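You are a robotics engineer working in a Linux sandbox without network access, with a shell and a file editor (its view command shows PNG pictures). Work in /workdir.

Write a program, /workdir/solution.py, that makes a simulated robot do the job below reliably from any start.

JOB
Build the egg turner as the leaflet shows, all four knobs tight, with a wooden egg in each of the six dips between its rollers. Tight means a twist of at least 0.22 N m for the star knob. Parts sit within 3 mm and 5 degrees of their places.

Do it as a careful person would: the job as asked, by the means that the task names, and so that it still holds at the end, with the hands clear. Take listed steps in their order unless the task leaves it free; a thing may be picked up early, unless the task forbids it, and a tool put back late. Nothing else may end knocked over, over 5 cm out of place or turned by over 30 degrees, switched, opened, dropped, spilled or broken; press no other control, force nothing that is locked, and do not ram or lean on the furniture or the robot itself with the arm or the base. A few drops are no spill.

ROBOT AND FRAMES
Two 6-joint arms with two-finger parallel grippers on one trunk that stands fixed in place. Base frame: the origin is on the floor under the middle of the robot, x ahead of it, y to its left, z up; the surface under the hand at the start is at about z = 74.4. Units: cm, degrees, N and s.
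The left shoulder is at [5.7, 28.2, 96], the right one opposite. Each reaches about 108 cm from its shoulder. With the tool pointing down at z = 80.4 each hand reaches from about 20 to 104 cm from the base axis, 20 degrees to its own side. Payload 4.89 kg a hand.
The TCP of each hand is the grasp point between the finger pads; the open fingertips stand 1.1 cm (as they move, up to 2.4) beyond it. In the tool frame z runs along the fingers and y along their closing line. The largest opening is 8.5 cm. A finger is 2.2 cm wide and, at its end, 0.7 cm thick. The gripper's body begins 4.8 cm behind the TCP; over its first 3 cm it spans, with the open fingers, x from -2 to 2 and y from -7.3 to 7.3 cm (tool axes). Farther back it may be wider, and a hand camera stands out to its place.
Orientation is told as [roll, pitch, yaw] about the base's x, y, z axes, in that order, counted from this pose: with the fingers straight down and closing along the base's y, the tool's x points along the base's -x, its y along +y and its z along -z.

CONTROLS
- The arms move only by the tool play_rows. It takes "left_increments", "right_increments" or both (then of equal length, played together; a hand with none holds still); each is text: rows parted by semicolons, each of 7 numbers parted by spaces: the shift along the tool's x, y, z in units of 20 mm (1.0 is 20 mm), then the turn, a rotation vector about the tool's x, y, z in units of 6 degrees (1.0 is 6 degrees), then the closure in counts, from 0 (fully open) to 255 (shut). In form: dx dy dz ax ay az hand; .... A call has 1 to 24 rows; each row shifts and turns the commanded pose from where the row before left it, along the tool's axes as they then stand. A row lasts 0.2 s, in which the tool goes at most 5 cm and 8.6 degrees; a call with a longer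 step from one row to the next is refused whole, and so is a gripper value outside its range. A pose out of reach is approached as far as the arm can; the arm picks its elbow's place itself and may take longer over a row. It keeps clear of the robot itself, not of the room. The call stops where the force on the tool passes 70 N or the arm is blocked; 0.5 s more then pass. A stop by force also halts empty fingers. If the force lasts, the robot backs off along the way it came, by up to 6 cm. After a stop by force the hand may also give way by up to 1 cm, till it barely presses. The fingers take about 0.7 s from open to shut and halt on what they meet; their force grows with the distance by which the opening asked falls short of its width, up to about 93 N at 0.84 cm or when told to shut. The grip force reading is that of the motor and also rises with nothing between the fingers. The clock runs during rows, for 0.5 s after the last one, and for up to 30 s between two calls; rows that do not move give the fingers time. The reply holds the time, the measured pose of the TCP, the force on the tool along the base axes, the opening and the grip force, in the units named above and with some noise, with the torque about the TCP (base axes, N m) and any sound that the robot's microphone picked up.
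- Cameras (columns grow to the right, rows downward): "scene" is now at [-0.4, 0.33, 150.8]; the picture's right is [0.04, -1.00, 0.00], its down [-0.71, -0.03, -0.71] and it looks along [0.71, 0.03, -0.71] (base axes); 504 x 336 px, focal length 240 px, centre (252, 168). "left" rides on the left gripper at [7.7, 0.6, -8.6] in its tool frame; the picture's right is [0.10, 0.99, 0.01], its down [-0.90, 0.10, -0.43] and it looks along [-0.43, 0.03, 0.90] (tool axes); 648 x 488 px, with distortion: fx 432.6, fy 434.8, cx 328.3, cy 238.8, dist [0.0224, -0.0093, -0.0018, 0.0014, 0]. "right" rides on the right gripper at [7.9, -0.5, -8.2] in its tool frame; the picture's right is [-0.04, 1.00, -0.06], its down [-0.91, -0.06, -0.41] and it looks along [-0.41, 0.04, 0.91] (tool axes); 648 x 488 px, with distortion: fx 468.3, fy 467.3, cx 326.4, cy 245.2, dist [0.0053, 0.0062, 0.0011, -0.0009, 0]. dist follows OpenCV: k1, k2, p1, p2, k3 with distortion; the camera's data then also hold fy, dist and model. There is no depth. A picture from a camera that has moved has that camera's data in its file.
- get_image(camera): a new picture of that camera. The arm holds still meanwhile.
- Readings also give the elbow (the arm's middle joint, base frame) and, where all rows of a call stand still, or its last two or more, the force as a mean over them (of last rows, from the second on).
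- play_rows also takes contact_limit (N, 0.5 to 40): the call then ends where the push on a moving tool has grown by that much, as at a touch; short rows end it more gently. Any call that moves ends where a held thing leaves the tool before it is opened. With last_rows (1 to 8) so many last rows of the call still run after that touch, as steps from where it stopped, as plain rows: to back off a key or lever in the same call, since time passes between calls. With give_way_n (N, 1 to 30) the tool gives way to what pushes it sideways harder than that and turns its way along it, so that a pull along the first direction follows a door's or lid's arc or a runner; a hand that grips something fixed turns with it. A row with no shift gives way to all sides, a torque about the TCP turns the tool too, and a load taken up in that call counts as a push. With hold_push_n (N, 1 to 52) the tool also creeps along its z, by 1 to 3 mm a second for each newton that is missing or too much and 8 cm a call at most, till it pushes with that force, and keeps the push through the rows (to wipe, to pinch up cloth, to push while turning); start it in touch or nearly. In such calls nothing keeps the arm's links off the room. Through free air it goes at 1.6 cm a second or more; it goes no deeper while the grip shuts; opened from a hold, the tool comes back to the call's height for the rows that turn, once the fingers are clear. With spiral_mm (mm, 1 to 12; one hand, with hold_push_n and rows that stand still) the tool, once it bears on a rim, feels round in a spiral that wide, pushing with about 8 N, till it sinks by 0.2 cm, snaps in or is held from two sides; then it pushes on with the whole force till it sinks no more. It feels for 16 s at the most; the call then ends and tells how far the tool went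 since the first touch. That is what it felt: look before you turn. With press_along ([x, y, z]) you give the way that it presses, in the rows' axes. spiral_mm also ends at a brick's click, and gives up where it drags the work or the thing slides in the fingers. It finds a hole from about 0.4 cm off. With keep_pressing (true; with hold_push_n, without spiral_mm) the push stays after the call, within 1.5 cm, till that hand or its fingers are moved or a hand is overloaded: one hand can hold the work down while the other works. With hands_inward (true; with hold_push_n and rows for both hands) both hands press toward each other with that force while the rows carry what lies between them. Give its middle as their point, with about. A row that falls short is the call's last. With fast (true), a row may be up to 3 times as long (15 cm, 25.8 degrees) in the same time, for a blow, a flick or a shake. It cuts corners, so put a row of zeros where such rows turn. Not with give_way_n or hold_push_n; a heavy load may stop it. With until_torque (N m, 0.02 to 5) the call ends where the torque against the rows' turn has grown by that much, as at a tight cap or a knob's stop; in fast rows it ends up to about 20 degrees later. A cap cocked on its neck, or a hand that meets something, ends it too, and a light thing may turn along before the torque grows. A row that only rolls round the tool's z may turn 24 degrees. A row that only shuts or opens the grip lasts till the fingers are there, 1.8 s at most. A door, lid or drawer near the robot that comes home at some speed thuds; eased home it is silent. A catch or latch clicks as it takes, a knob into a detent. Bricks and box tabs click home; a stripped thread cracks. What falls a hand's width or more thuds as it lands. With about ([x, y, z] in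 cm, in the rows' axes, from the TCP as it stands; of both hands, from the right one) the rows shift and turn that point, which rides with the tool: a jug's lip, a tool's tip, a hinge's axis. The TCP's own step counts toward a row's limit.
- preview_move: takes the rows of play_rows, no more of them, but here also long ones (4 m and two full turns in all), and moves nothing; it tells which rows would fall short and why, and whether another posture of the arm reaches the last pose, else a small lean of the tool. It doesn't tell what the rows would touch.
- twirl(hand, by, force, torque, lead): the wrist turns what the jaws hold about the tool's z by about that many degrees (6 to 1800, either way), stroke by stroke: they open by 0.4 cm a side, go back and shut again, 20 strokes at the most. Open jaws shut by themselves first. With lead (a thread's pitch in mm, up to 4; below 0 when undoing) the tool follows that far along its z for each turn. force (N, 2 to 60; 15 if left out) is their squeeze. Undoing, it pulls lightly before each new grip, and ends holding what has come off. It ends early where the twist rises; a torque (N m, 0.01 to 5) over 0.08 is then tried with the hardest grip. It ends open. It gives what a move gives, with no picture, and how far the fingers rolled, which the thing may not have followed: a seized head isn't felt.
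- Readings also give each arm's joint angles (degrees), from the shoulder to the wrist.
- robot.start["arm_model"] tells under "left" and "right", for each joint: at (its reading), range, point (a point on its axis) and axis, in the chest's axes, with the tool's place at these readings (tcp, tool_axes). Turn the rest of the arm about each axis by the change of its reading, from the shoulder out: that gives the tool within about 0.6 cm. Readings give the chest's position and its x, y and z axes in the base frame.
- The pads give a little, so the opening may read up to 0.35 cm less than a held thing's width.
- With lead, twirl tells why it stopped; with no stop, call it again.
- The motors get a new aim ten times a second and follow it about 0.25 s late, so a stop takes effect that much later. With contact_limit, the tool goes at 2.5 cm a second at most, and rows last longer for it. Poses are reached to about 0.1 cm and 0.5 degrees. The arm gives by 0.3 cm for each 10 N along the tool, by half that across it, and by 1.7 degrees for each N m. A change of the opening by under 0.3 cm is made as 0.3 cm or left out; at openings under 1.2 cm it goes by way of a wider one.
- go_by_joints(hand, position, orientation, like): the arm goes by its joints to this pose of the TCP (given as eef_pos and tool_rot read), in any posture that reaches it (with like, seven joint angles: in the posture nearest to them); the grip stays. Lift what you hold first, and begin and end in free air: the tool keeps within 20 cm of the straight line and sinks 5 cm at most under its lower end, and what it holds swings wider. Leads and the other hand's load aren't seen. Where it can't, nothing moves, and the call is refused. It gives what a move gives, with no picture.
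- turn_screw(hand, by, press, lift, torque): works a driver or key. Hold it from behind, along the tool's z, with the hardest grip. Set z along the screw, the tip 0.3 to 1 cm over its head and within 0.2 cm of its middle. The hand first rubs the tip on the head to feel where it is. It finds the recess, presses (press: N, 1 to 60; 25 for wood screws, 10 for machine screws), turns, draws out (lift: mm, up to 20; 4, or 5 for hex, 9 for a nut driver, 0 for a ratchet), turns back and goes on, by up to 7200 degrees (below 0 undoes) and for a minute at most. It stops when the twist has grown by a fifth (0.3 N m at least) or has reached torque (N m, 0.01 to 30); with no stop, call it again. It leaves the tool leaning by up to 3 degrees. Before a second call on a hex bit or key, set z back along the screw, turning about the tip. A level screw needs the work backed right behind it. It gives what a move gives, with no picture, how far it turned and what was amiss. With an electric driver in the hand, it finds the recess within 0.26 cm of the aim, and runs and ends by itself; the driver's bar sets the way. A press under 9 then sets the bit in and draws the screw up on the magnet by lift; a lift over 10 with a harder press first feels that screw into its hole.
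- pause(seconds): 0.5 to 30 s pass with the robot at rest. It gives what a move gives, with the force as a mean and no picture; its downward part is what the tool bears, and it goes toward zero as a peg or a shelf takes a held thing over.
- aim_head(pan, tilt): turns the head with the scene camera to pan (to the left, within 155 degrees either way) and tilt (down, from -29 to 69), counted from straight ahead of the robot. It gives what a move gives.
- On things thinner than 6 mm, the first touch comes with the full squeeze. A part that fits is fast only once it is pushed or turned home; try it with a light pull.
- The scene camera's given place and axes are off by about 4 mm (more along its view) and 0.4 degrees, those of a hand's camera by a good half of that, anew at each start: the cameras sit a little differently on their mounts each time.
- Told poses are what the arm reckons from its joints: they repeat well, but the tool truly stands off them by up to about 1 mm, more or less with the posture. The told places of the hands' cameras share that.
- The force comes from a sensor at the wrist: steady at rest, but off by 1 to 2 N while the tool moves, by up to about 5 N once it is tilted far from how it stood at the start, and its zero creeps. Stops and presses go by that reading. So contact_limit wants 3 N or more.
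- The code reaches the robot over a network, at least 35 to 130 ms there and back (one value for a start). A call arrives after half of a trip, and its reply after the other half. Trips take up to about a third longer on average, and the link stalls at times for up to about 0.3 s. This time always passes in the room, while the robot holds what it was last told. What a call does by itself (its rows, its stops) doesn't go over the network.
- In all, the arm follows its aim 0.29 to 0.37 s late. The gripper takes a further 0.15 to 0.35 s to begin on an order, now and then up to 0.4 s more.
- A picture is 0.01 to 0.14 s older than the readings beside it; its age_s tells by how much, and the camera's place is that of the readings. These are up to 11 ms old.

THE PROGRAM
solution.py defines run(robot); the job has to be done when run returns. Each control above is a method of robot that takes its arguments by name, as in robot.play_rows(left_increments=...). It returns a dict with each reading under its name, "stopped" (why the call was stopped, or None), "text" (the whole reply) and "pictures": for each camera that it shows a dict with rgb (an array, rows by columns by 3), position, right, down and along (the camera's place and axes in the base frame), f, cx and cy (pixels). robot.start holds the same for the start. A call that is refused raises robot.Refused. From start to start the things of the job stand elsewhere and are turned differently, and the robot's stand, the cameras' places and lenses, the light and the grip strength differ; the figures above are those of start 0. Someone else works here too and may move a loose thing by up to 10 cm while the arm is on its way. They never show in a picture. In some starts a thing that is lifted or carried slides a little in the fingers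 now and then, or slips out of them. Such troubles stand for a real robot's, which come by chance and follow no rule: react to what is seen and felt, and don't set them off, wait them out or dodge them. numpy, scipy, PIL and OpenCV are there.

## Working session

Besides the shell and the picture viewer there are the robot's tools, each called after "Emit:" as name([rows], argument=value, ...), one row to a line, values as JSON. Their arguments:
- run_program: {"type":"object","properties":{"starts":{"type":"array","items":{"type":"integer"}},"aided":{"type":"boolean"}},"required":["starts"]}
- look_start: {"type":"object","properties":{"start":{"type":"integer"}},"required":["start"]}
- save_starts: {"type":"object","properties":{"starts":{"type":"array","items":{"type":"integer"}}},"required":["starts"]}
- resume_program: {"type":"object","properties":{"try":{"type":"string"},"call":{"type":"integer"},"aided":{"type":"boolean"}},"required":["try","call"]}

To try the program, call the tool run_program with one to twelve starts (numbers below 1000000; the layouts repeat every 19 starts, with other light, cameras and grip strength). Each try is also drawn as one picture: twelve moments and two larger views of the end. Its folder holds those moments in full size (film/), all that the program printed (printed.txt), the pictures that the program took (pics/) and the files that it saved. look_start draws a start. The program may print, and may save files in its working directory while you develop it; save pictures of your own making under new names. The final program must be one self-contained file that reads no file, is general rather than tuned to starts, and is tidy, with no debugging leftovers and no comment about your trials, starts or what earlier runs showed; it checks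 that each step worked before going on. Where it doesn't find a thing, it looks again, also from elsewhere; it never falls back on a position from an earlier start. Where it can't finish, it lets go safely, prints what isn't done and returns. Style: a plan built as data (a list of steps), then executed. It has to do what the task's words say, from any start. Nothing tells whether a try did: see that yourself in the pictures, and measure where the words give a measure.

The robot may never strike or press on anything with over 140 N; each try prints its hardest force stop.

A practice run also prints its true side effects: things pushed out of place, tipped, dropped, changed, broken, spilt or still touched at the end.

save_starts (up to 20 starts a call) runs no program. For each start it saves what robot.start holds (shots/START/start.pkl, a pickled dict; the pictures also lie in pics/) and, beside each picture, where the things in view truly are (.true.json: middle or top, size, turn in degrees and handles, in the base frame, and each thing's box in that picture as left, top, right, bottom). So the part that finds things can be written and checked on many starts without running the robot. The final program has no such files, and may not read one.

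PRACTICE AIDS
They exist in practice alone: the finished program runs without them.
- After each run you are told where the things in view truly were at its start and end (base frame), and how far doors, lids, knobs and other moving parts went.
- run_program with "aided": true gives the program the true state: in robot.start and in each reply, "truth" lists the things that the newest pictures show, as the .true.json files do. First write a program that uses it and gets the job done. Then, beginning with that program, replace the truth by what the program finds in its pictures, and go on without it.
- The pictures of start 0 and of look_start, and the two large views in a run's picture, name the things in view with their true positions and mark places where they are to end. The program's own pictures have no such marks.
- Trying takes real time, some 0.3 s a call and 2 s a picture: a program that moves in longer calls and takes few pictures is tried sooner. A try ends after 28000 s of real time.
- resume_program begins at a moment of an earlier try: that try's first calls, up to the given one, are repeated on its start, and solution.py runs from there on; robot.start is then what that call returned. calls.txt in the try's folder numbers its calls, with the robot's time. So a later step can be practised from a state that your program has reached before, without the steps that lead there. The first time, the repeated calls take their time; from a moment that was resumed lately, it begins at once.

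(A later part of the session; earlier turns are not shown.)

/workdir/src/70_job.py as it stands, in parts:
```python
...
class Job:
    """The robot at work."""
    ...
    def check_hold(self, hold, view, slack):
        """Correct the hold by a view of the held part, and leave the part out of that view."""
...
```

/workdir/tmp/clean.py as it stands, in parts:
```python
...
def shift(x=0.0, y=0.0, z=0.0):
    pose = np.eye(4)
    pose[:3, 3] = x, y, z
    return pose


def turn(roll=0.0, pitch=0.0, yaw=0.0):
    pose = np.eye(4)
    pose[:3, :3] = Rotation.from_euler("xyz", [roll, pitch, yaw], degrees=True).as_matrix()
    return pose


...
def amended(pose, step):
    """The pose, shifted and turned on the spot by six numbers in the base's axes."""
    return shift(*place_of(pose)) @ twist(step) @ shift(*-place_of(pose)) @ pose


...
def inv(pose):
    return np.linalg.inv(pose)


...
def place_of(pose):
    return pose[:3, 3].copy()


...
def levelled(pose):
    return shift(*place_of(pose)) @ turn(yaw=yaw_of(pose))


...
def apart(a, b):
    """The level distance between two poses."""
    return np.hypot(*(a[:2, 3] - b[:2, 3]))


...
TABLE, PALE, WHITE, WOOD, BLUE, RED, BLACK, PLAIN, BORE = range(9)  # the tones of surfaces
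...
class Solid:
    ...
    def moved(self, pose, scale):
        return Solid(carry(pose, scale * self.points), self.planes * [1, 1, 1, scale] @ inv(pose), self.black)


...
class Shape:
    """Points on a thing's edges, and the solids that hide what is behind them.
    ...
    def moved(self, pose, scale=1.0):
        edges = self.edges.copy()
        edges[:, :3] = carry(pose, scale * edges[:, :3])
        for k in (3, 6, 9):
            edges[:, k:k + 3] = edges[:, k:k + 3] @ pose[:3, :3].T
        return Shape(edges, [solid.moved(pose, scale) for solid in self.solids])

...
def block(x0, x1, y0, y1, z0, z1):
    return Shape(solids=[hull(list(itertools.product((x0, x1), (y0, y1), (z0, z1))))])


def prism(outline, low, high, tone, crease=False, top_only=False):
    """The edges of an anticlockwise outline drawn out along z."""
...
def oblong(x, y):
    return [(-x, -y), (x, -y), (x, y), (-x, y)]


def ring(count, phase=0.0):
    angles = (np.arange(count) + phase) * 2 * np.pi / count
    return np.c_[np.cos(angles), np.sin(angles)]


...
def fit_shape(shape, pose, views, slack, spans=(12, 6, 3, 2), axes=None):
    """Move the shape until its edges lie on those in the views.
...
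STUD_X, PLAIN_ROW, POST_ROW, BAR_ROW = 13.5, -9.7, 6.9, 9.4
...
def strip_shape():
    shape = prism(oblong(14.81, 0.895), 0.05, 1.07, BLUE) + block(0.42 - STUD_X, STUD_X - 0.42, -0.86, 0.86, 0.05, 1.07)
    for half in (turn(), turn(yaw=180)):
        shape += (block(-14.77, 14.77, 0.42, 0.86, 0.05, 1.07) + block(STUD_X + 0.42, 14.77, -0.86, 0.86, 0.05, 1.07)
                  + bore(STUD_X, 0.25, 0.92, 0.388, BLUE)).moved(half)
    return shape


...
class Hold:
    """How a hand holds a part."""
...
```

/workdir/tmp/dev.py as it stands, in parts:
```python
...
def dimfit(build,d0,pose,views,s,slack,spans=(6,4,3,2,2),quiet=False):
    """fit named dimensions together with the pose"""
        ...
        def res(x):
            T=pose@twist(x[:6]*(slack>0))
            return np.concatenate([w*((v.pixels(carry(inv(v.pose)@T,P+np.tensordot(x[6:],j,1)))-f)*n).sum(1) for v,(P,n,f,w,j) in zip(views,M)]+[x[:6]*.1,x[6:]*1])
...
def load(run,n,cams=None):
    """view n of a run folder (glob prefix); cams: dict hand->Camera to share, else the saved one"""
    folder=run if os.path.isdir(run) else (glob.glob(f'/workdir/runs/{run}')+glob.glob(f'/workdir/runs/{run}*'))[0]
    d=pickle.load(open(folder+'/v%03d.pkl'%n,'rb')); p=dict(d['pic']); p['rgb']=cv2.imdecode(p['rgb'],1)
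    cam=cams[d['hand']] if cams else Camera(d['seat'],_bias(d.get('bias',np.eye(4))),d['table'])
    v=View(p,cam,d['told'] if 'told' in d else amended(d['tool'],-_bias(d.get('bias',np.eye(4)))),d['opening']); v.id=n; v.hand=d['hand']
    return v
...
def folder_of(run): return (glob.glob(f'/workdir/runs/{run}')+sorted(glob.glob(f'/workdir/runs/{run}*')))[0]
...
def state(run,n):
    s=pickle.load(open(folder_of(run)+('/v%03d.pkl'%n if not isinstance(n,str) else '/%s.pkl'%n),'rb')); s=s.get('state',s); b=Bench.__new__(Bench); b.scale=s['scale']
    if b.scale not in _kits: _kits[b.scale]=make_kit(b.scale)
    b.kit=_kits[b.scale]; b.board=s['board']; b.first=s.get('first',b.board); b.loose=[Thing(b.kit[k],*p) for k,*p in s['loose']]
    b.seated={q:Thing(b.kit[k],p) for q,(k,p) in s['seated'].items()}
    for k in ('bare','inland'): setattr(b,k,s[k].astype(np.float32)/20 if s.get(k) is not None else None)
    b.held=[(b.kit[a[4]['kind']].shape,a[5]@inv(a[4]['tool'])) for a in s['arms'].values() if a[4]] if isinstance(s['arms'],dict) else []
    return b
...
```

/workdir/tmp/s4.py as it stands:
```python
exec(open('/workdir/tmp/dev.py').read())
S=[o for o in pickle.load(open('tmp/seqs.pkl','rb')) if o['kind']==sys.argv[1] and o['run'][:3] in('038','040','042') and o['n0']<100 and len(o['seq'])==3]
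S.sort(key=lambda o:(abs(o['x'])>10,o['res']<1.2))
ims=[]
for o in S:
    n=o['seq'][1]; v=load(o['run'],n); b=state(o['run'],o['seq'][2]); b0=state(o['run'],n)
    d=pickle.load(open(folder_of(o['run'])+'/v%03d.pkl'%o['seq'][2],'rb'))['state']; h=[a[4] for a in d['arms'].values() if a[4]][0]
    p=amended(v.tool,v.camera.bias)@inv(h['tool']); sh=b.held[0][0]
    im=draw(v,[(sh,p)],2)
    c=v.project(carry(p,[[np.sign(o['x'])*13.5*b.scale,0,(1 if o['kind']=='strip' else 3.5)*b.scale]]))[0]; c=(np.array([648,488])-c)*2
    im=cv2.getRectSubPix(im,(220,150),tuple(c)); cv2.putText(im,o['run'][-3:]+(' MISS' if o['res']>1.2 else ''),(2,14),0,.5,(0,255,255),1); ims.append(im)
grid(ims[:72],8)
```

View /workdir/tmp/a.png

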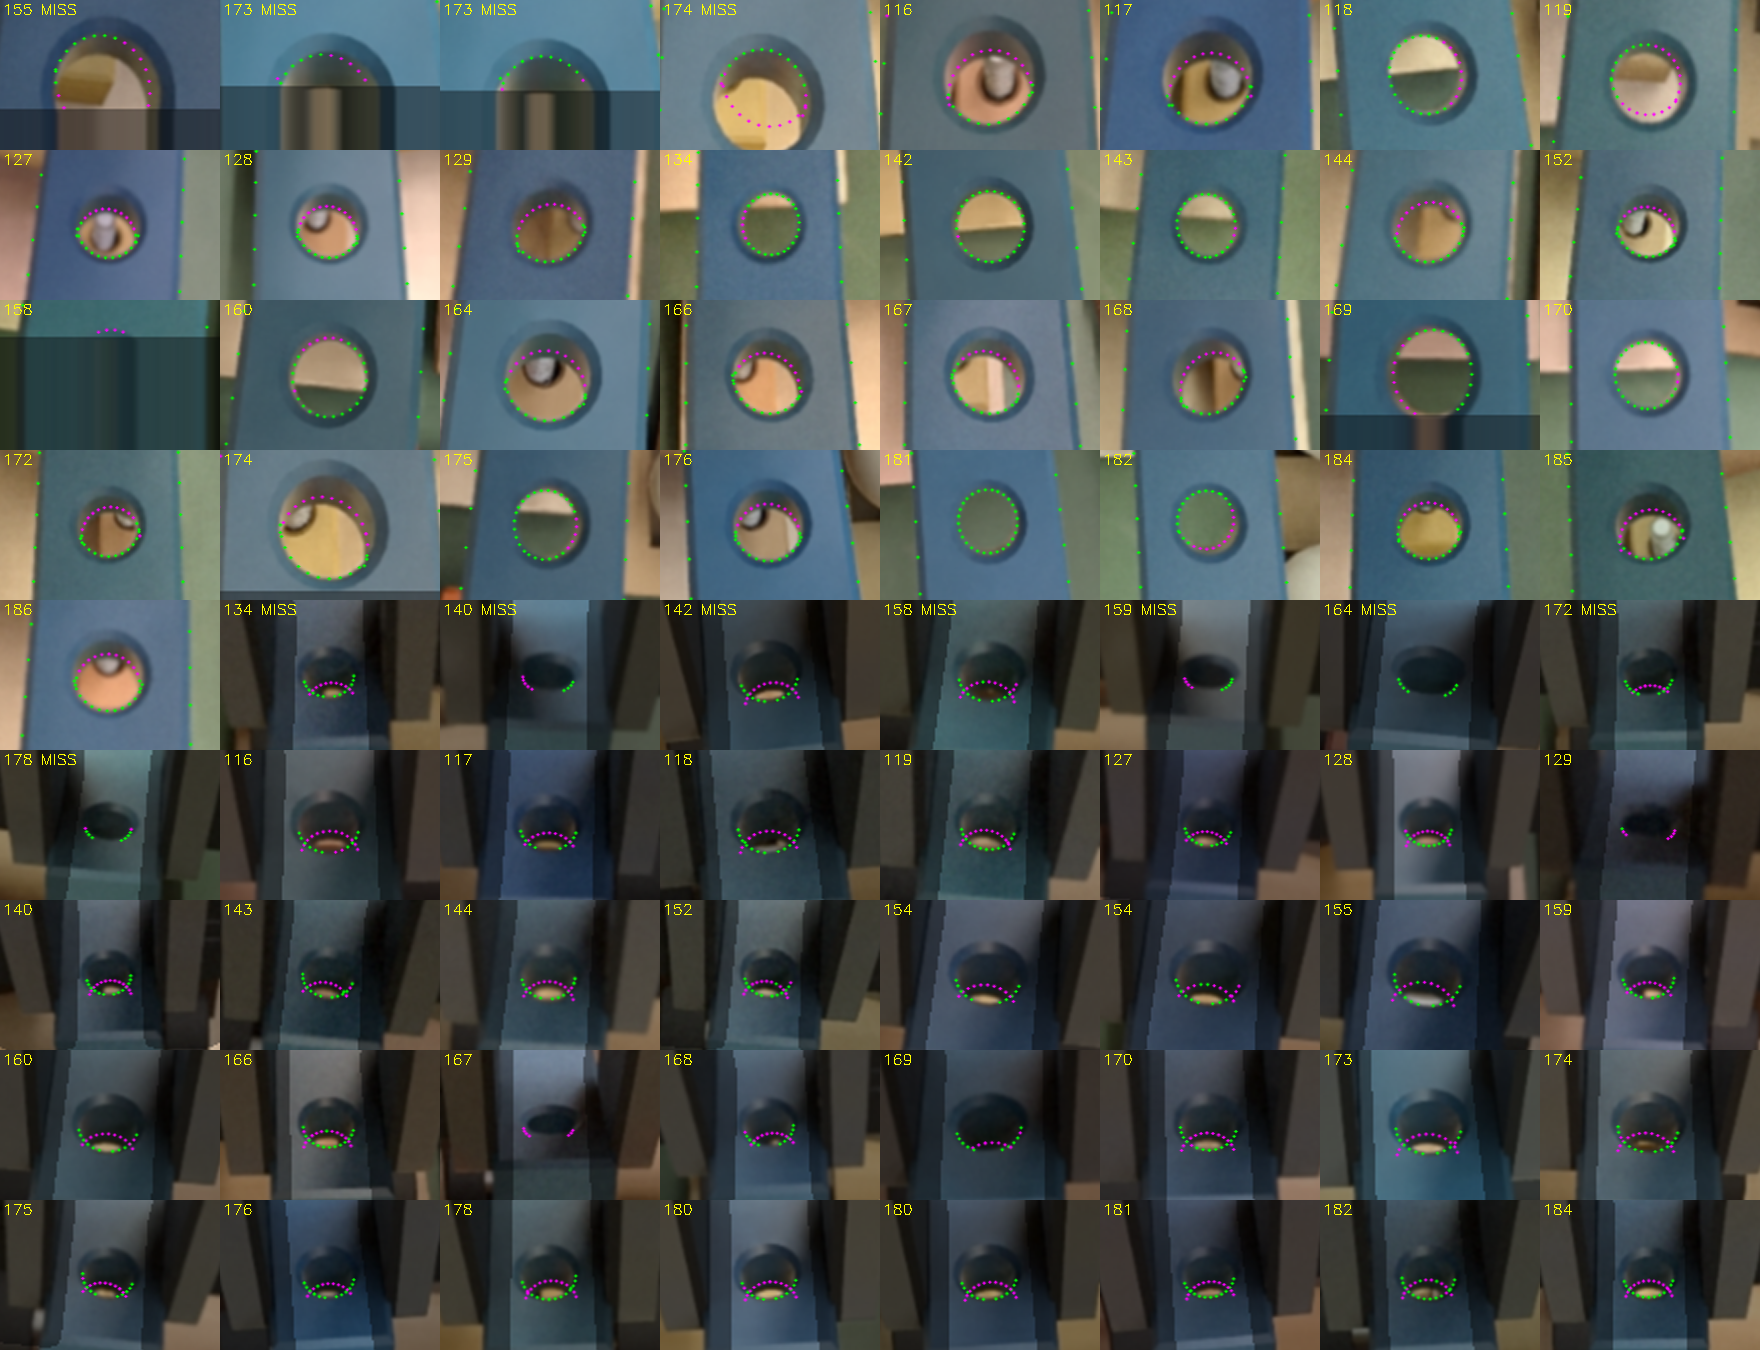

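```bash
cd /workdir && cat > tmp/s5.py <<'E'
exec(open('/workdir/tmp/dev.py').read())
def rim(x,z,r,tone,up=True):
    return Shape(np.array([[x+r*c,r*s,z,-s,c,0,0,0,1,-c,-s,0,1,tone] if up else [x+r*c,r*s,z,-s,c,0,-c,-s,0,0,0,-1,0,tone] for c,s in ring(28)]))
def build(r,high,low,R,w):
    shape = prism(oblong(14.81, w), 0.05, 1.07, BLUE) + block(0.42 - STUD_X, STUD_X - 0.42, -0.86, 0.86, 0.05, 0.95)
    for half in (turn(), turn(yaw=180)):
        shape += (block(-14.77, 14.77, 0.42, 0.86, 0.05, 0.95) + block(STUD_X + 0.42, 14.77, -0.86, 0.86, 0.05, 0.95)
                  + rim(STUD_X,high,r,PLAIN)+rim(STUD_X,low,r,PLAIN,False)+rim(STUD_X,1.1,R,PLAIN)).moved(half)
    return shape
if __name__=='__main__':
  S=[o for o in pickle.load(open('tmp/seqs.pkl','rb')) if o['kind']=='strip' and o['run'][:3] in('038','040','042') and o['n0']<100 and len(o['seq'])==3 and o['res']<1.2]
  S.sort(key=lambda o:(abs(o['x'])>10,o['lean']))
  for o in S[:20]+S[-14:]:
    n=o['seq'][1]; v=load(o['run'],n); b=state(o['run'],o['seq'][2])
    d=pickle.load(open(folder_of(o['run'])+'/v%03d.pkl'%o['seq'][2],'rb'))['state']; h=[a[4] for a in d['arms'].values() if a[4]][0]
    p=amended(v.tool,v.camera.bias)@inv(h['tool'])
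    print(o['run'][-3:],round(o['x']),o['lean'],end=' ')
    dimfit(build,dict(r=.388,high=.95,low=0.02,R=.51,w=.895),p,[v],b.scale,(1,1,0,0,0,0),(4,3,2,2))
E
python3 tmp/s5.py | cut -c1-100
```

```text
116 -7 -12.0 {'r': 0.383, 'high': 0.987, 'low': 0.099, 'R': 0.481, 'w': 0.897} [95.399 12.282 91.127
117 -7 -12.0 {'r': 0.385, 'high': 0.988, 'low': 0.079, 'R': 0.482, 'w': 0.9} [94.493 11.291 90.584] 
174 -7 -12.0 {'r': 0.386, 'high': 0.991, 'low': 0.068, 'R': 0.486, 'w': 0.909} [94.504 11.337 90.605
119 -6 -6.0 {'r': 0.387, 'high': 0.975, 'low': 0.071, 'R': 0.486, 'w': 0.907} [75.492  3.767 92.108]
127 6 -6.0 {'r': 0.386, 'high': 0.852, 'low': 0.004, 'R': 0.449, 'w': 0.89} [76.356  8.76  90.883] 8
128 -6 -6.0 {'r': 0.384, 'high': 0.969, 'low': 0.098, 'R': 0.479, 'w': 0.902} [87.363  7.74  90.222]
129 6 -6.0 {'r': 0.386, 'high': 0.97, 'low': 0.068, 'R': 0.478, 'w': 0.895} [81.838  7.022 90.857] 9
144 -6 -6.0 {'r': 0.383, 'high': 0.973, 'low': 0.053, 'R': 0.475, 'w': 0.883} [74.039  4.165 90.291]
152 -6 -6.0 {'r': 0.382, 'high': 0.99, 'low': 0.073, 'R': 0.482, 'w': 0.903} [72.557  5.459 91.372] 
164 -6 -6.0 {'r': 0.381, 'high': 0.996, 'low': 0.1, 'R': 0.481, 'w': 0.898} [79.292  4.145 90.267] -
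166 -6 -6.0 {'r': 0.379, 'high': 0.988, 'low': 0.088, 'R': 0.477, 'w': 0.895} [87.315  7.465 90.243]
167 6 -6.0 {'r': 0.383, 'high': 0.986, 'low': 0.058, 'R': 0.482, 'w': 0.898} [81.723  6.771 90.868] 
168 -6 -6.0 {'r': 0.382, 'high': 0.999, 'low': 0.086, 'R': 0.477, 'w': 0.894} [74.33   8.706 90.214]
172 6 -6.0 {'r': 0.38, 'high': 0.973, 'low': 0.068, 'R': 0.476, 'w': 0.892} [75.204  7.659 91.096] 8
176 -6 -6.0 {'r': 0.384, 'high': 0.992, 'low': 0.071, 'R': 0.483, 'w': 0.906} [75.309  3.722 91.993]
184 6 -6.0 {'r': 0.38, 'high': 0.967, 'low': 0.072, 'R': 0.483, 'w': 0.901} [76.187  8.837 90.852] 8
185 -6 -6.0 {'r': 0.38, 'high': 0.982, 'low': 0.075, 'R': 0.479, 'w': 0.895} [87.261  7.549 90.192] 
186 6 -6.0 {'r': 0.384, 'high': 0.961, 'low': 0.049, 'R': 0.477, 'w': 0.9} [81.843  7.152 90.852] 95
118 -6 0.0 {'r': 0.381, 'high': 0.975, 'low': 0.974, 'R': 0.48, 'w': 0.9} [73.608 15.405 90.713] -87
142 -6 0.0 {'r': 0.386, 'high': 0.078, 'low': 0.075, 'R': 0.48, 'w': 0.899} [75.893 15.678 90.422] -
168 -13 0.0 {'r': 0.384, 'high': 0.976, 'low': 0.111, 'R': 0.471, 'w': 0.891} [90.954  8.05  90.199]
169 14 0.0 {'r': 0.375, 'high': 0.988, 'low': 0.201, 'R': 0.469, 'w': 0.897} [90.755  7.817 89.641] 
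170 -12 0.0 {'r': 0.388, 'high': 0.971, 'low': 0.095, 'R': 0.479, 'w': 0.9} [93.066  8.552 90.351] -
173 -14 0.0 {'r': 0.383, 'high': 0.972, 'low': 0.075, 'R': 0.474, 'w': 0.89} [78.252  9.937 91.139] 
174 -14 0.0 {'r': 0.385, 'high': 0.975, 'low': 0.119, 'R': 0.473, 'w': 0.897} [76.695  9.066 90.52 ]
175 -14 0.0 {'r': 0.385, 'high': 0.968, 'low': 0.122, 'R': 0.469, 'w': 0.889} [90.667 16.504 90.494]
176 -13 0.0 {'r': 0.391, 'high': 0.975, 'low': 0.095, 'R': 0.478, 'w': 0.902} [91.866  4.912 92.036]
178 -12 0.0 {'r': 0.381, 'high': 0.969, 'low': 0.087, 'R': 0.47, 'w': 0.876} [77.102  6.591 90.295] 
180 -13 0.0 {'r': 0.383, 'high': 0.974, 'low': 0.079, 'R': 0.472, 'w': 0.9} [75.738 15.548 90.251] -
180 -13 0.0 {'r': 0.383, 'high': 0.978, 'low': 0.086, 'R': 0.473, 'w': 0.836} [92.484 16.39  90.294]
181 -12 0.0 {'r': 0.388, 'high': 0.968, 'low': 0.079, 'R': 0.479, 'w': 0.904} [92.537  8.391 91.007]
182 13 0.0 {'r': 0.382, 'high': 0.957, 'low': 0.061, 'R': 0.464, 'w': 0.896} [90.038  5.621 90.32 ] 
184 -12 0.0 {'r': 0.382, 'high': 0.974, 'low': 0.094, 'R': 0.472, 'w': 0.896} [91.857  8.198 90.845]
185 -12 0.0 {'r': 0.39, 'high': 0.978, 'low': 0.09, 'R': 0.476, 'w': 0.895} [72.174  5.24  90.283] -
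```

```bash
cd /workdir && python3 tmp/s4.py rail; nproc
```

```text
2
```

View /workdir/tmp/a.png

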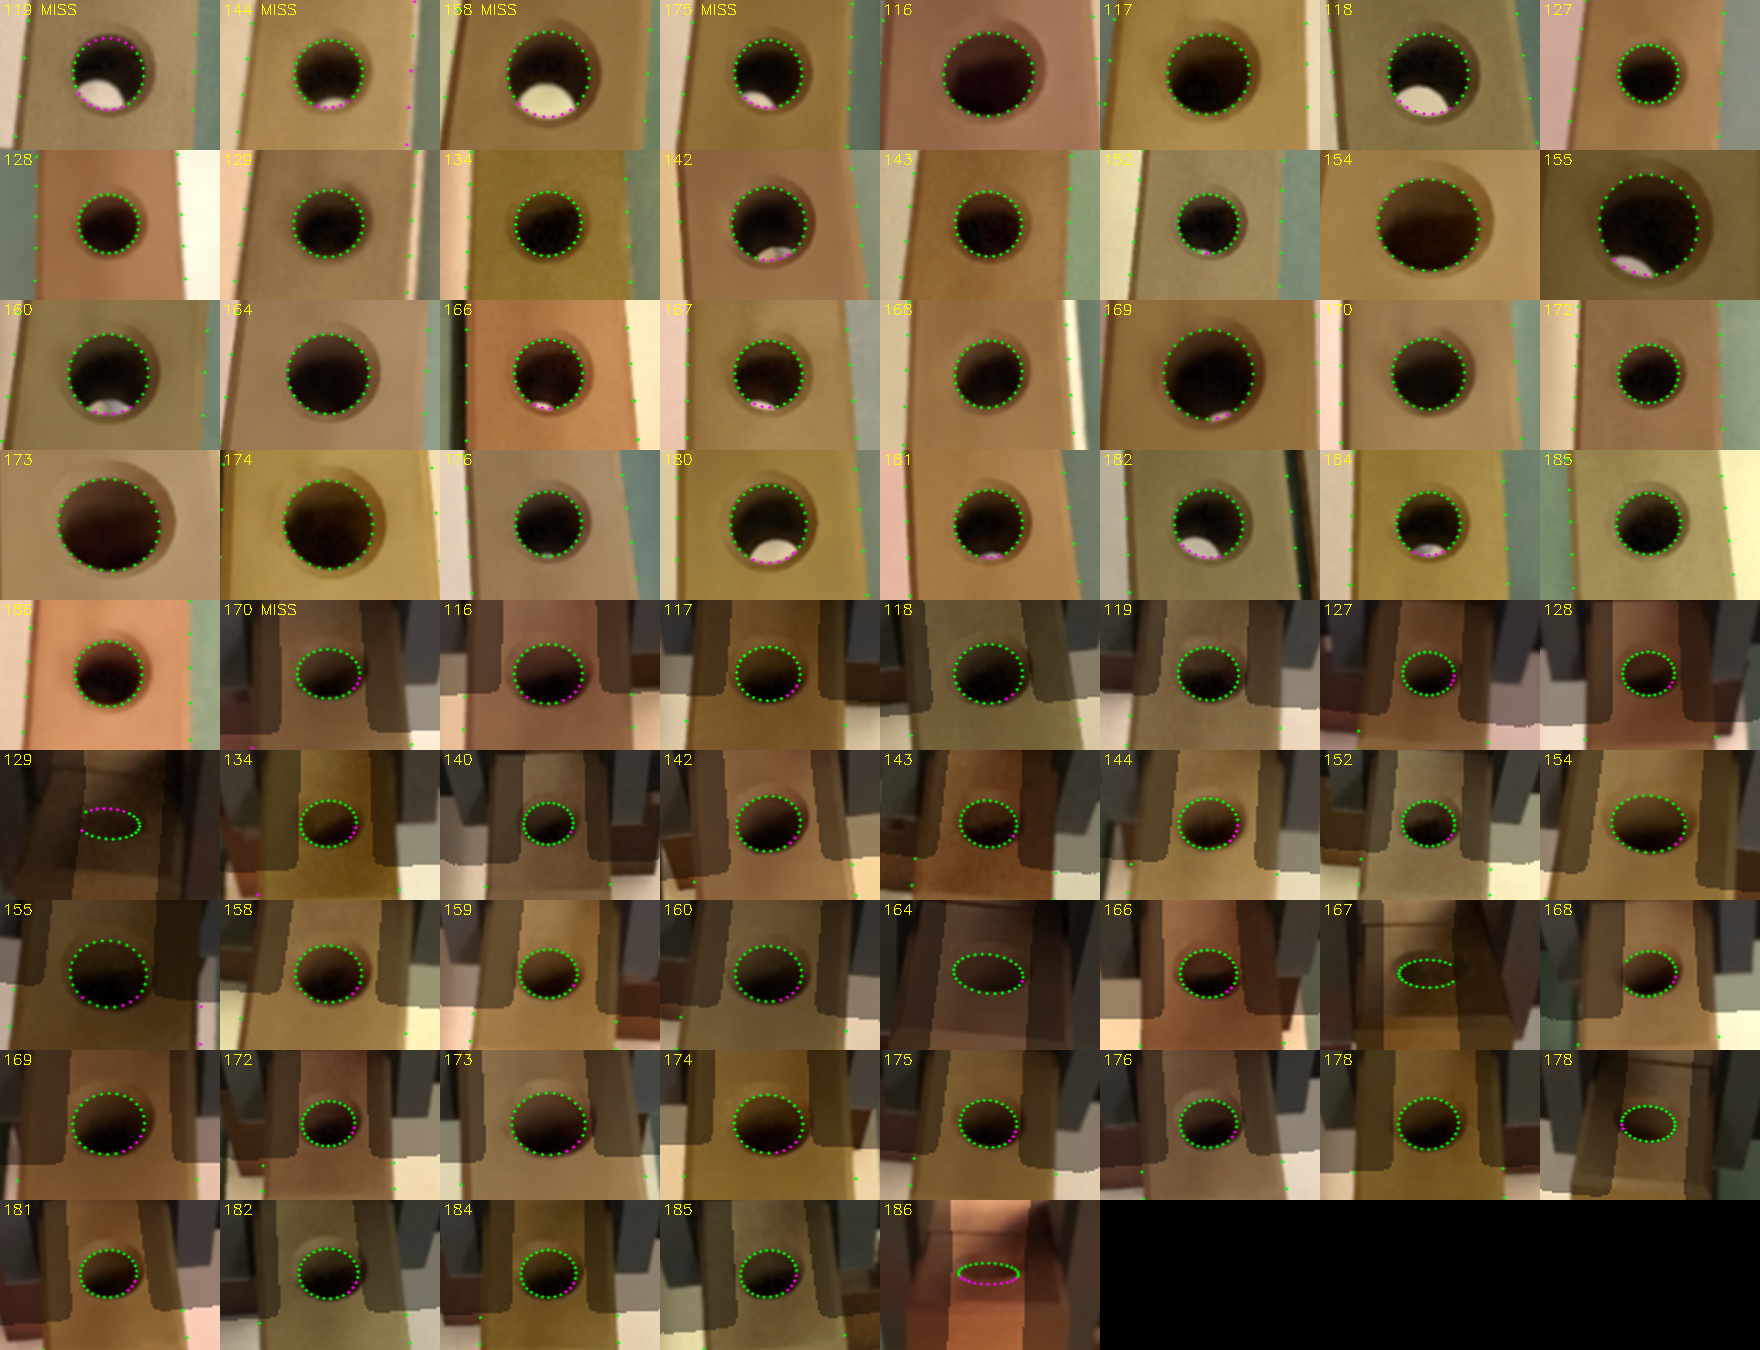

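```bash
cd /workdir && cat > tmp/s6.py <<'E'
exec(open('/workdir/tmp/dev.py').read())
LOG=[]
def note(*a): LOG.append(a)
def rim(x,z,r,tone,up=True):
    return Shape(np.array([[x+r*c,r*s,z,-s,c,0,0,0,1,-c,-s,0,1,tone] if up else [x+r*c,r*s,z,-s,c,0,-c,-s,0,0,0,-1,0,tone] for c,s in ring(28)]))
def build(t1,t2,t3):
    shape = prism(oblong(14.81, .897), 0.05, 1.07, BLUE) + block(0.42 - STUD_X, STUD_X - 0.42, -0.86, 0.86, 0.05, 1.0)
    for half in (turn(), turn(yaw=180)):
        s=block(-14.77, 14.77, 0.42, 0.86, 0.05, 1.0) + block(STUD_X + 0.42, 14.77, -0.86, 0.86, 0.05, 1.0)+ rim(STUD_X,.98,.383,t1)
        if t2 is not None: s+=rim(STUD_X,.085,.383,t2,False)
        if t3 is not None: s+=rim(STUD_X,1.1,.478,t3)
        shape+=s.moved(half)
    return shape
M={'old':strip_shape(),'PPP':build(PLAIN,PLAIN,PLAIN),'PPd':build(PLAIN,PLAIN,BORE),'PP-':build(PLAIN,PLAIN,None)}
S=[o for o in pickle.load(open('tmp/seqs.pkl','rb')) if o['kind']=='strip' and o['run'][:3] in('036','038','040','042') and o['n0']<100 and len(o['seq'])==3]
S.sort(key=lambda o:(abs(o['x'])>10,o['lean']))
class A: pass
R={k:[] for k in M}
for o in S:
    run=o['run']; n=o['seq'][1]; b=state(run,n)
    d=pickle.load(open(folder_of(run)+'/v%03d.pkl'%n,'rb'))['state']; h=[a[4] for a in d['arms'].values() if a[4]][0]
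    d0=pickle.load(open(folder_of(run)+'/v%03d.pkl'%(n-1),'rb'))['state']; h0=[a[4] for a in d0['arms'].values() if a[4]][0]
    bf=state(run,o['n0']+1); th=min((t for t in bf.loose if t.kind.name=='strip'),key=lambda t:apart(t.pose,h['origin']))
    F=[load(run,o['n0']+k) for k in (1,2)]; v=load(run,n); clear=v.clear.copy()
    line='%s %3d %3d %s'%(run[-3:],o['x'],o['lean'],'M' if o['res']>1.2 else ' ')
    for k,sh in M.items():
        kind=replace(b.kit['strip'],shape=sh.moved(np.eye(4),b.scale)); p=th.pose
        for f in F: p=fit_shape(kind.shape,p,[f],np.array(kind.slack)/8,axes=levelled(p)).pose
        tool0=inv(p)@h['origin']@h['tool']; res=[]
        for dx in (0,.15,-.15,.4,-.4):
            arm=A(); arm.pose=amended(v.tool,v.camera.bias); v.clear=clear.copy()
            hold=Hold(arm,kind,None,shift(dx)@tool0,0); Job.check_hold(None,hold,v,kind.held)
            res.append((*place_of(tool0-hold.tool),LOG[-1][1]))
        R[k].append(res); res=np.array(res)
        line+=' | %5.2f %5.2f %5.2f s%.2f %s'%(*res[0],''.join('.' if abs(e-res[0,0])<.04 else 'X' for e in res[1:,0]))
    print(line.replace('0.','.')) if o['res']>1.2 or 'X' in line[40:] else 0
for k in M:
    r=np.array(R[k]); print(k,'mean',r[:,0].mean(0),'std',r[:,0].std(0),'big',(np.abs(r[:,0,0])>.1).sum(),'lost',(np.abs(r[:,1:,0]-r[:,:1,0])>.04).sum(0),len(r))
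E
time python3 tmp/s6.py
```

```text
116  -6 -12   |  .03 -.03  .01 s.66 .XXX | -.02 -.03  .00 s.89 .... | -.02 -.03  .00 s.88 .... | -.02 -.03 -.00 s.86 ..XX
117  -7 -12   | -.05  .01 -.00 s.81 .XXX | -.04  .02  .00 s.93 .... | -.04  .02  .00 s.93 .... | -.04  .02  .00 s.96 ....
155  -7 -12 M |  .05  .02  .02 s.81 ..X. |  .02  .02  .02 s.98 ..X. |  .02  .02  .02 s.98 ..X. |  .02  .02  .02 s.97 X.X.
173  -6 -12 M |  .16 -.04  .04 s.78 X.XX | -.10 -.05 -.01 s.92 .XXX | -.10 -.05 -.01 s.92 .XXX | -.09 -.05 -.01 s.90 .XXX
173  -6 -12 M |  .33 -.07 -.43 s.97 X.X. | -.12 -.00 -.02 s.88 .XXX | -.12 -.00 -.02 s.88 .XXX | -.11 -.00 -.02 s.86 .XXX
174  -7 -12 M |  .22  .00 -.28 s.76 .... |  .06  .08  .01 s.83 ...X |  .06  .08  .02 s.87 .... | -.08  .07 -.02 s.84 .X.X
174  -7 -12   |  .02  .04  .01 s.68 .XXX | -.03  .05  .01 s.91 .... | -.03  .05  .01 s.90 .... | -.03  .05  .00 s.87 ....
117  -6  -6   | -.04  .06 -.01 s.78 .XXX | -.03  .06 -.00 s.88 .... | -.03  .06 -.00 s.88 .... | -.03  .06 -.00 s.95 ....
119  -6  -6   | -.05 -.01 -.00 s.71 X.XX | -.09 -.02  .01 s.96 .... | -.09 -.02  .01 s.96 .... | -.09 -.02  .00 s.96 ..X.
127   6  -6   |  .01 -.02 -.01 s.87 ..X. | -.01 -.02 -.01 s.89 ...X | -.01 -.02 -.01 s.89 ...X | -.01 -.02 -.01 s.98 ...X
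128  -5  -6   | -.01  .02  .01 s.85 ...X |  .01  .02  .01 s.98 .... |  .01  .02  .01 s.98 .... |  .00  .02  .00 s.98 ....
129   6  -6   |  .03  .01 -.00 s.83 ..X. |  .03  .01 -.00 s.87 .... |  .02  .01 -.00 s.87 .... |  .02  .01 -.00 s.94 ....
152  -6  -6   |  .15 -.00  .03 s.85 ...X |  .15 -.00  .03 s.96 .... |  .15 -.00  .03 s.96 .... |  .15 -.00  .02 s.99 ....
164  -6  -6   | -.04  .04  .00 s.81 .X.. | -.04  .04 -.00 s.96 .... | -.04  .04 -.00 s.96 .... | -.04  .04 -.00 s.96 ....
166  -5  -6   |  .00 -.03  .00 s.83 .X.X |  .01 -.03 -.00 s.98 .... |  .01 -.03 -.00 s.98 .... |  .01 -.03  .00 s.97 X...
167   6  -6   | -.09 -.02  .01 s.83 ..X. | -.10 -.02  .01 s.97 .... | -.10 -.02  .01 s.97 .... | -.10 -.02  .01 s.97 ....
168  -6  -6   |  .06  .01  .01 s.72 ..XX |  .06  .01  .00 s.86 ...X |  .06  .01  .00 s.85 ...X |  .06  .01  .00 s.85 ...X
172   6  -6   |  .05 -.02 -.01 s.80 ..XX |  .04 -.02 -.01 s.95 ..X. |  .04 -.02 -.01 s.93 ..X. |  .04 -.02 -.01 s.96 ..X.
176  -6  -6   |  .02  .02  .02 s.84 ...X |  .02  .02  .02 s.99 .... |  .02  .02  .02 s.99 .... |  .02  .02  .02 s.99 ....
184   6  -6   |  .02  .02  .00 s.88 ..XX |  .01  .03  .00 s.92 .... |  .01  .03  .00 s.91 .... |  .01  .03  .00 s.98 ....
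185  -5  -6   | -.07 -.02 -.01 s.79 .XXX | -.06 -.02 -.01 s.95 .... | -.06 -.02 -.01 s.94 .... | -.07 -.02 -.01 s.97 ....
186   6  -6   |  .00 -.02  .01 s.80 ..X. | -.01 -.03  .01 s.91 .... | -.01 -.03  .01 s.90 .... | -.00 -.02  .00 s.97 ....
118  -6   0 M | -.08 -.11 -.00 s.84 .... | -.07 -.11 -.01 s.93 .... | -.07 -.11 -.01 s.88 .... | -.07 -.11 -.00 s.94 ....
158  -6   0   | -.03 -.03 -.00 s.93 X.X. | -.08 -.03 -.00 s.98 X.XX | -.08 -.03 -.00 s.98 X.XX | -.06 -.02 -.00 s.97 X.X.
160  -6   0   |  .01 -.01  .00 s.86 ..X. |  .02 -.01 -.00 s.90 .... |  .02 -.01 -.00 s.89 .... |  .01 -.01 -.00 s.93 ....
169   6   0   | -.05  .03 -.01 s.88 ...X | -.06  .02 -.01 s.95 ...X | -.06  .02 -.01 s.93 .... | -.06  .02 -.01 s.97 .X.X
175  -6   0   | -.13 -.01 -.01 s.89 .... | -.11 -.02 -.01 s.86 .... | -.11 -.02 -.01 s.86 .... | -.11 -.02 -.01 s.90 ..X.
120  -6   6   |  .02 -.02  .00 s.93 ...X |  .06 -.02 -.00 s.92 .... |  .06 -.02 -.00 s.92 .... |  .06 -.02 -.01 s.97 ....
122  -6   6   |  .04 -.09 -.00 s.79 .... |  .04 -.09 -.01 s.89 .... |  .04 -.09 -.01 s.89 .... |  .06 -.09 -.01 s.89 ...X
126  -5   6   |  .06  .01 -.00 s.86 ..X. |  .05  .01  .00 s.96 .... |  .05  .01  .00 s.96 .... |  .05  .01  .00 s.97 ....
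134   5   6   |  .03  .01  .00 s.92 .... |  .02  .00  .00 s.88 ...X |  .02  .00  .00 s.87 .... |  .03 -.00  .00 s.89 ...X
143  -5   6   | -.04 -.02 -.01 s.96 ..X. | -.02 -.02 -.01 s.84 .... | -.02 -.02 -.01 s.83 .... | -.03 -.02 -.01 s.86 ....
170  -5   6   |  .10 -.01 -.00 s.98 .... |  .12 -.02 -.00 s.92 .... |  .12 -.02 -.00 s.92 .... |  .11 -.02 -.00 s.90 X...
181  -5   6   | -.07  .02  .02 s1.00 .... | -.05  .02  .01 s.92 .... | -.05  .02  .01 s.92 .... | -.04  .02  .01 s.96 ..X.
182  -5   6   | -.04  .04  .00 s.79 ..XX | -.04  .03 -.00 s.96 .... | -.04  .03 -.00 s.96 .... | -.04  .03 -.00 s.95 ....
129  13 -24   | -.06  .01  .03 s.77 XXXX | -.06  .01  .02 s.83 XXXX | -.06  .01  .02 s.74 XXXX | -.08  .01  .03 s.84 XXXX
167  13 -24   |  .00 -.06 -.01 s.89 XXXX |  .00 -.05 -.01 s.92 XXXX |  .00 -.06 -.02 s.92 XXXX | -.01 -.06 -.01 s.96 XXXX
186  13 -24   |  .04 -.01 -.02 s.93 XXXX |  .05 -.02 -.03 s.90 XXXX |  .06 -.02 -.03 s.90 XXXX |  .03 -.01 -.02 s.98 XXXX
126 -13 -18 M |  .09  .03  .04 s.80 XXXX |  .11  .03  .04 s.96 XXXX |  .11  .03  .04 s.91 XXXX |  .12  .03  .04 s.96 XXXX
140 -13 -18 M |  .06  .03  .02 s.78 XXXX |  .04  .03  .01 s.93 XXXX |  .04  .02  .01 s.87 XXXX |  .05  .03  .02 s.89 XXXX
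159 -13 -18 M |  .04  .01  .02 s.90 XXXX |  .03  .01  .01 s.95 XXXX |  .03  .01  .01 s.92 XXXX |  .06  .01  .02 s.92 XXXX
164 -12 -12 M |  .09 -.01  .02 s.94 .XXX |  .10 -.01  .02 s.94 ..XX |  .10 -.01  .02 s.93 ..XX |  .11 -.01  .03 s.90 ..XX
178 -12 -12 M |  .06  .02  .02 s.92 .XXX |  .06  .01  .02 s.96 ..XX |  .05  .01  .02 s.96 ..XX |  .07  .02  .02 s.92 ..XX
114 -12   0   | -.13 -.02 -.01 s.66 ...X | -.14 -.03 -.01 s.91 ...X | -.15 -.03 -.01 s.86 ...X | -.14 -.03 -.01 s.90 ...X
117 -14   0   |  .01  .02  .00 s.66 ...X |  .00  .03 -.00 s.95 .... | -.00  .03 -.00 s.87 ..X. |  .00  .03 -.00 s.93 ..X.
118 -13   0   |  .00  .00  .00 s.37 XXXX | -.06 -.08 -.00 s.80 ..XX | -.06 -.08 -.00 s.74 ..XX | -.06 -.07  .00 s.75 .XXX
120 -13   0   |  .04 -.02  .00 s.62 .... |  .03 -.03 -.00 s.91 ..X. |  .03 -.03 -.00 s.86 ..X. |  .04 -.03 -.00 s.88 ....
128 -12   0   | -.00 -.03  .00 s.67 .... | -.00 -.04 -.00 s.90 ..X. | -.01 -.04 -.00 s.81 ..X. |  .01 -.04  .00 s.90 ....
132 -12   0 M |  .04 -.01  .00 s.56 ..XX |  .04 -.03 -.00 s.89 ..X. |  .04 -.03 -.00 s.81 ..X. |  .05 -.03 -.00 s.93 ....
117 -14   0   | -.02  .01 -.00 s.69 ...X | -.04  .01 -.01 s.91 ..X. | -.04  .01 -.00 s.85 ..X. | -.03  .01 -.00 s.94 ..X.
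127 -12   0   | -.03  .02 -.00 s.66 ...X | -.04  .03 -.00 s.94 .... | -.05  .03 -.00 s.80 .... | -.04  .03 -.00 s.92 ....
128 -12   0   |  .06  .01  .00 s.62 ..X. |  .06  .01 -.00 s.96 .... |  .06  .01 -.00 s.93 .... |  .06  .01  .00 s.93 ....
134  12   0 M | -.05  .01  .00 s.71 .... | -.05  .01  .00 s.96 .... | -.05  .01  .00 s.89 .... | -.05  .01 -.00 s.98 ....
140 -12   0   | -.08 -.01 -.00 s.73 ...X | -.09 -.01 -.01 s.96 ...X | -.10 -.01 -.01 s.92 ...X | -.09 -.01 -.01 s.94 ...X
142 -13   0 M | -.00  .01  .00 s.55 .... | -.00  .03  .00 s.94 .... | -.00  .03  .00 s.84 .... |  .00  .02  .00 s.90 ....
143  12   0   | -.00  .01  .00 s.70 ..X. |  .01  .02 -.00 s.92 ..XX |  .01  .02 -.00 s.82 ...X |  .00  .01 -.00 s.91 ....
144  12   0   | -.04  .01  .00 s.63 ...X | -.03  .02 -.00 s.92 .... | -.03  .02 -.00 s.81 .... | -.04  .01 -.00 s.91 ....
152  12   0   |  .07 -.00 -.00 s.67 ..X. |  .09 -.00 -.01 s.95 ..X. |  .09 -.00 -.01 s.89 ..X. |  .09 -.00 -.00 s.95 ..X.
154 -13   0   |  .03 -.03 -.00 s.69 ..XX |  .02 -.03 -.01 s.93 ..X. |  .01 -.03 -.01 s.88 ..X. |  .02 -.03 -.00 s.90 ..X.
154 -13   0   | -.07 -.01 -.00 s.69 ...X | -.08 -.01 -.01 s.88 ...X | -.08 -.01 -.01 s.81 ..XX | -.08 -.01 -.01 s.83 ...X
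155 -14   0   | -.05  .01 -.00 s.71 .... | -.06  .01 -.01 s.91 ..XX | -.06  .01 -.01 s.85 ...X | -.06  .01 -.00 s.90 ...X
158 -13   0 M | -.04 -.03 -.00 s.63 .... | -.05 -.03 -.00 s.84 .... | -.05 -.03 -.00 s.82 ...X | -.05 -.03 -.00 s.79 ...X
160 -13   0   | -.03 -.01 -.00 s.67 .... | -.05 -.01 -.01 s.92 ...X | -.05 -.01 -.01 s.85 ...X | -.05 -.02 -.01 s.87 ....
166 -12   0   | -.00  .02 -.00 s.70 ...X | -.01  .02 -.01 s.92 .... | -.01  .02 -.01 s.86 ..X. | -.00  .02 -.01 s.92 ..X.
168 -12   0   | -.04 -.00 -.00 s.73 ...X | -.05 -.00 -.00 s.95 .... | -.05 -.00 -.00 s.92 .... | -.04 -.00 -.00 s.95 ....
169  13   0   | -.23 -.01  .04 s.77 ..X. | -.21 -.00  .03 s.87 .XXX | -.21 -.00  .03 s.87 .XXX | -.22 -.00  .04 s.86 .XXX
170 -12   0   | -.03  .01 -.00 s.64 ...X | -.03  .01 -.00 s.94 ..X. | -.03  .01 -.00 s.84 ..X. | -.02  .01 -.00 s.93 ....
172  12   0 M | -.13 -.00  .01 s.68 ..X. | -.12 -.01  .01 s.96 ...X | -.12 -.01  .01 s.96 ...X | -.13 -.01  .01 s.94 ...X
173 -13   0   |  .04  .00  .00 s.67 ...X |  .05  .00 -.00 s.94 .... |  .05  .00 -.00 s.90 .... |  .05  .00 -.00 s.94 ....
175 -13   0   | -.03  .02 -.00 s.69 ...X | -.04  .02 -.01 s.94 .... | -.05  .02 -.01 s.91 .... | -.04  .02 -.01 s.88 ....
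178 -12   0   | -.09  .02 -.00 s.61 ...X | -.10  .03 -.01 s.95 ...X | -.11  .03 -.01 s.87 ...X | -.10  .03 -.01 s.92 ...X
180 -13   0   |  .05  .03  .00 s.69 .... |  .06  .04 -.00 s.98 ..X. |  .05  .04  .00 s.93 ..X. |  .06  .03  .00 s.97 ....
180 -13   0   |  .00 -.01 -.00 s.62 .... | -.01  .00 -.00 s.89 ..X. | -.01  .00 -.00 s.80 ..X. | -.00  .00 -.00 s.83 ..X.
181 -12   0   |  .01  .01  .00 s.72 ..XX |  .01  .01  .00 s.94 ..X. |  .00  .01  .00 s.81 ..X. |  .01  .01 -.00 s.92 ..X.
182  12   0   | -.05 -.02  .00 s.72 .... | -.02 -.02 -.00 s.91 ...X | -.02 -.02 -.00 s.78 ...X | -.03 -.02 -.00 s.88 ...X
184 -12   0   | -.04  .01  .00 s.59 ...X | -.05  .00 -.00 s.95 ..XX | -.06  .00 -.00 s.83 ..XX | -.05  .00 -.00 s.94 ..XX
185 -12   0   |  .07  .02  .00 s.58 ..XX |  .06  .02  .00 s.93 ..X. |  .06  .02  .00 s.87 ..X. |  .07  .02  .00 s.94 ..X.
old mean [ 0.001 -0.002 -0.005  0.764] std [0.075 0.026 0.055 0.124] big 9 lost [11 16 39 44] 89
PPP mean [-0.012 -0.002 -0.     0.921] std [0.062 0.03  0.011 0.042] big 11 lost [ 7  9 29 28] 89
PPd mean [-0.013 -0.002 -0.     0.888] std [0.062 0.03  0.011 0.055] big 10 lost [ 7  9 30 26] 89
PP- mean [-0.012 -0.002  0.     0.921] std [0.063 0.029 0.011 0.047] big 9 lost [10 12 28 28] 89
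real	2m7.661s
user	2m7.099s
sys	0m0.160s
```

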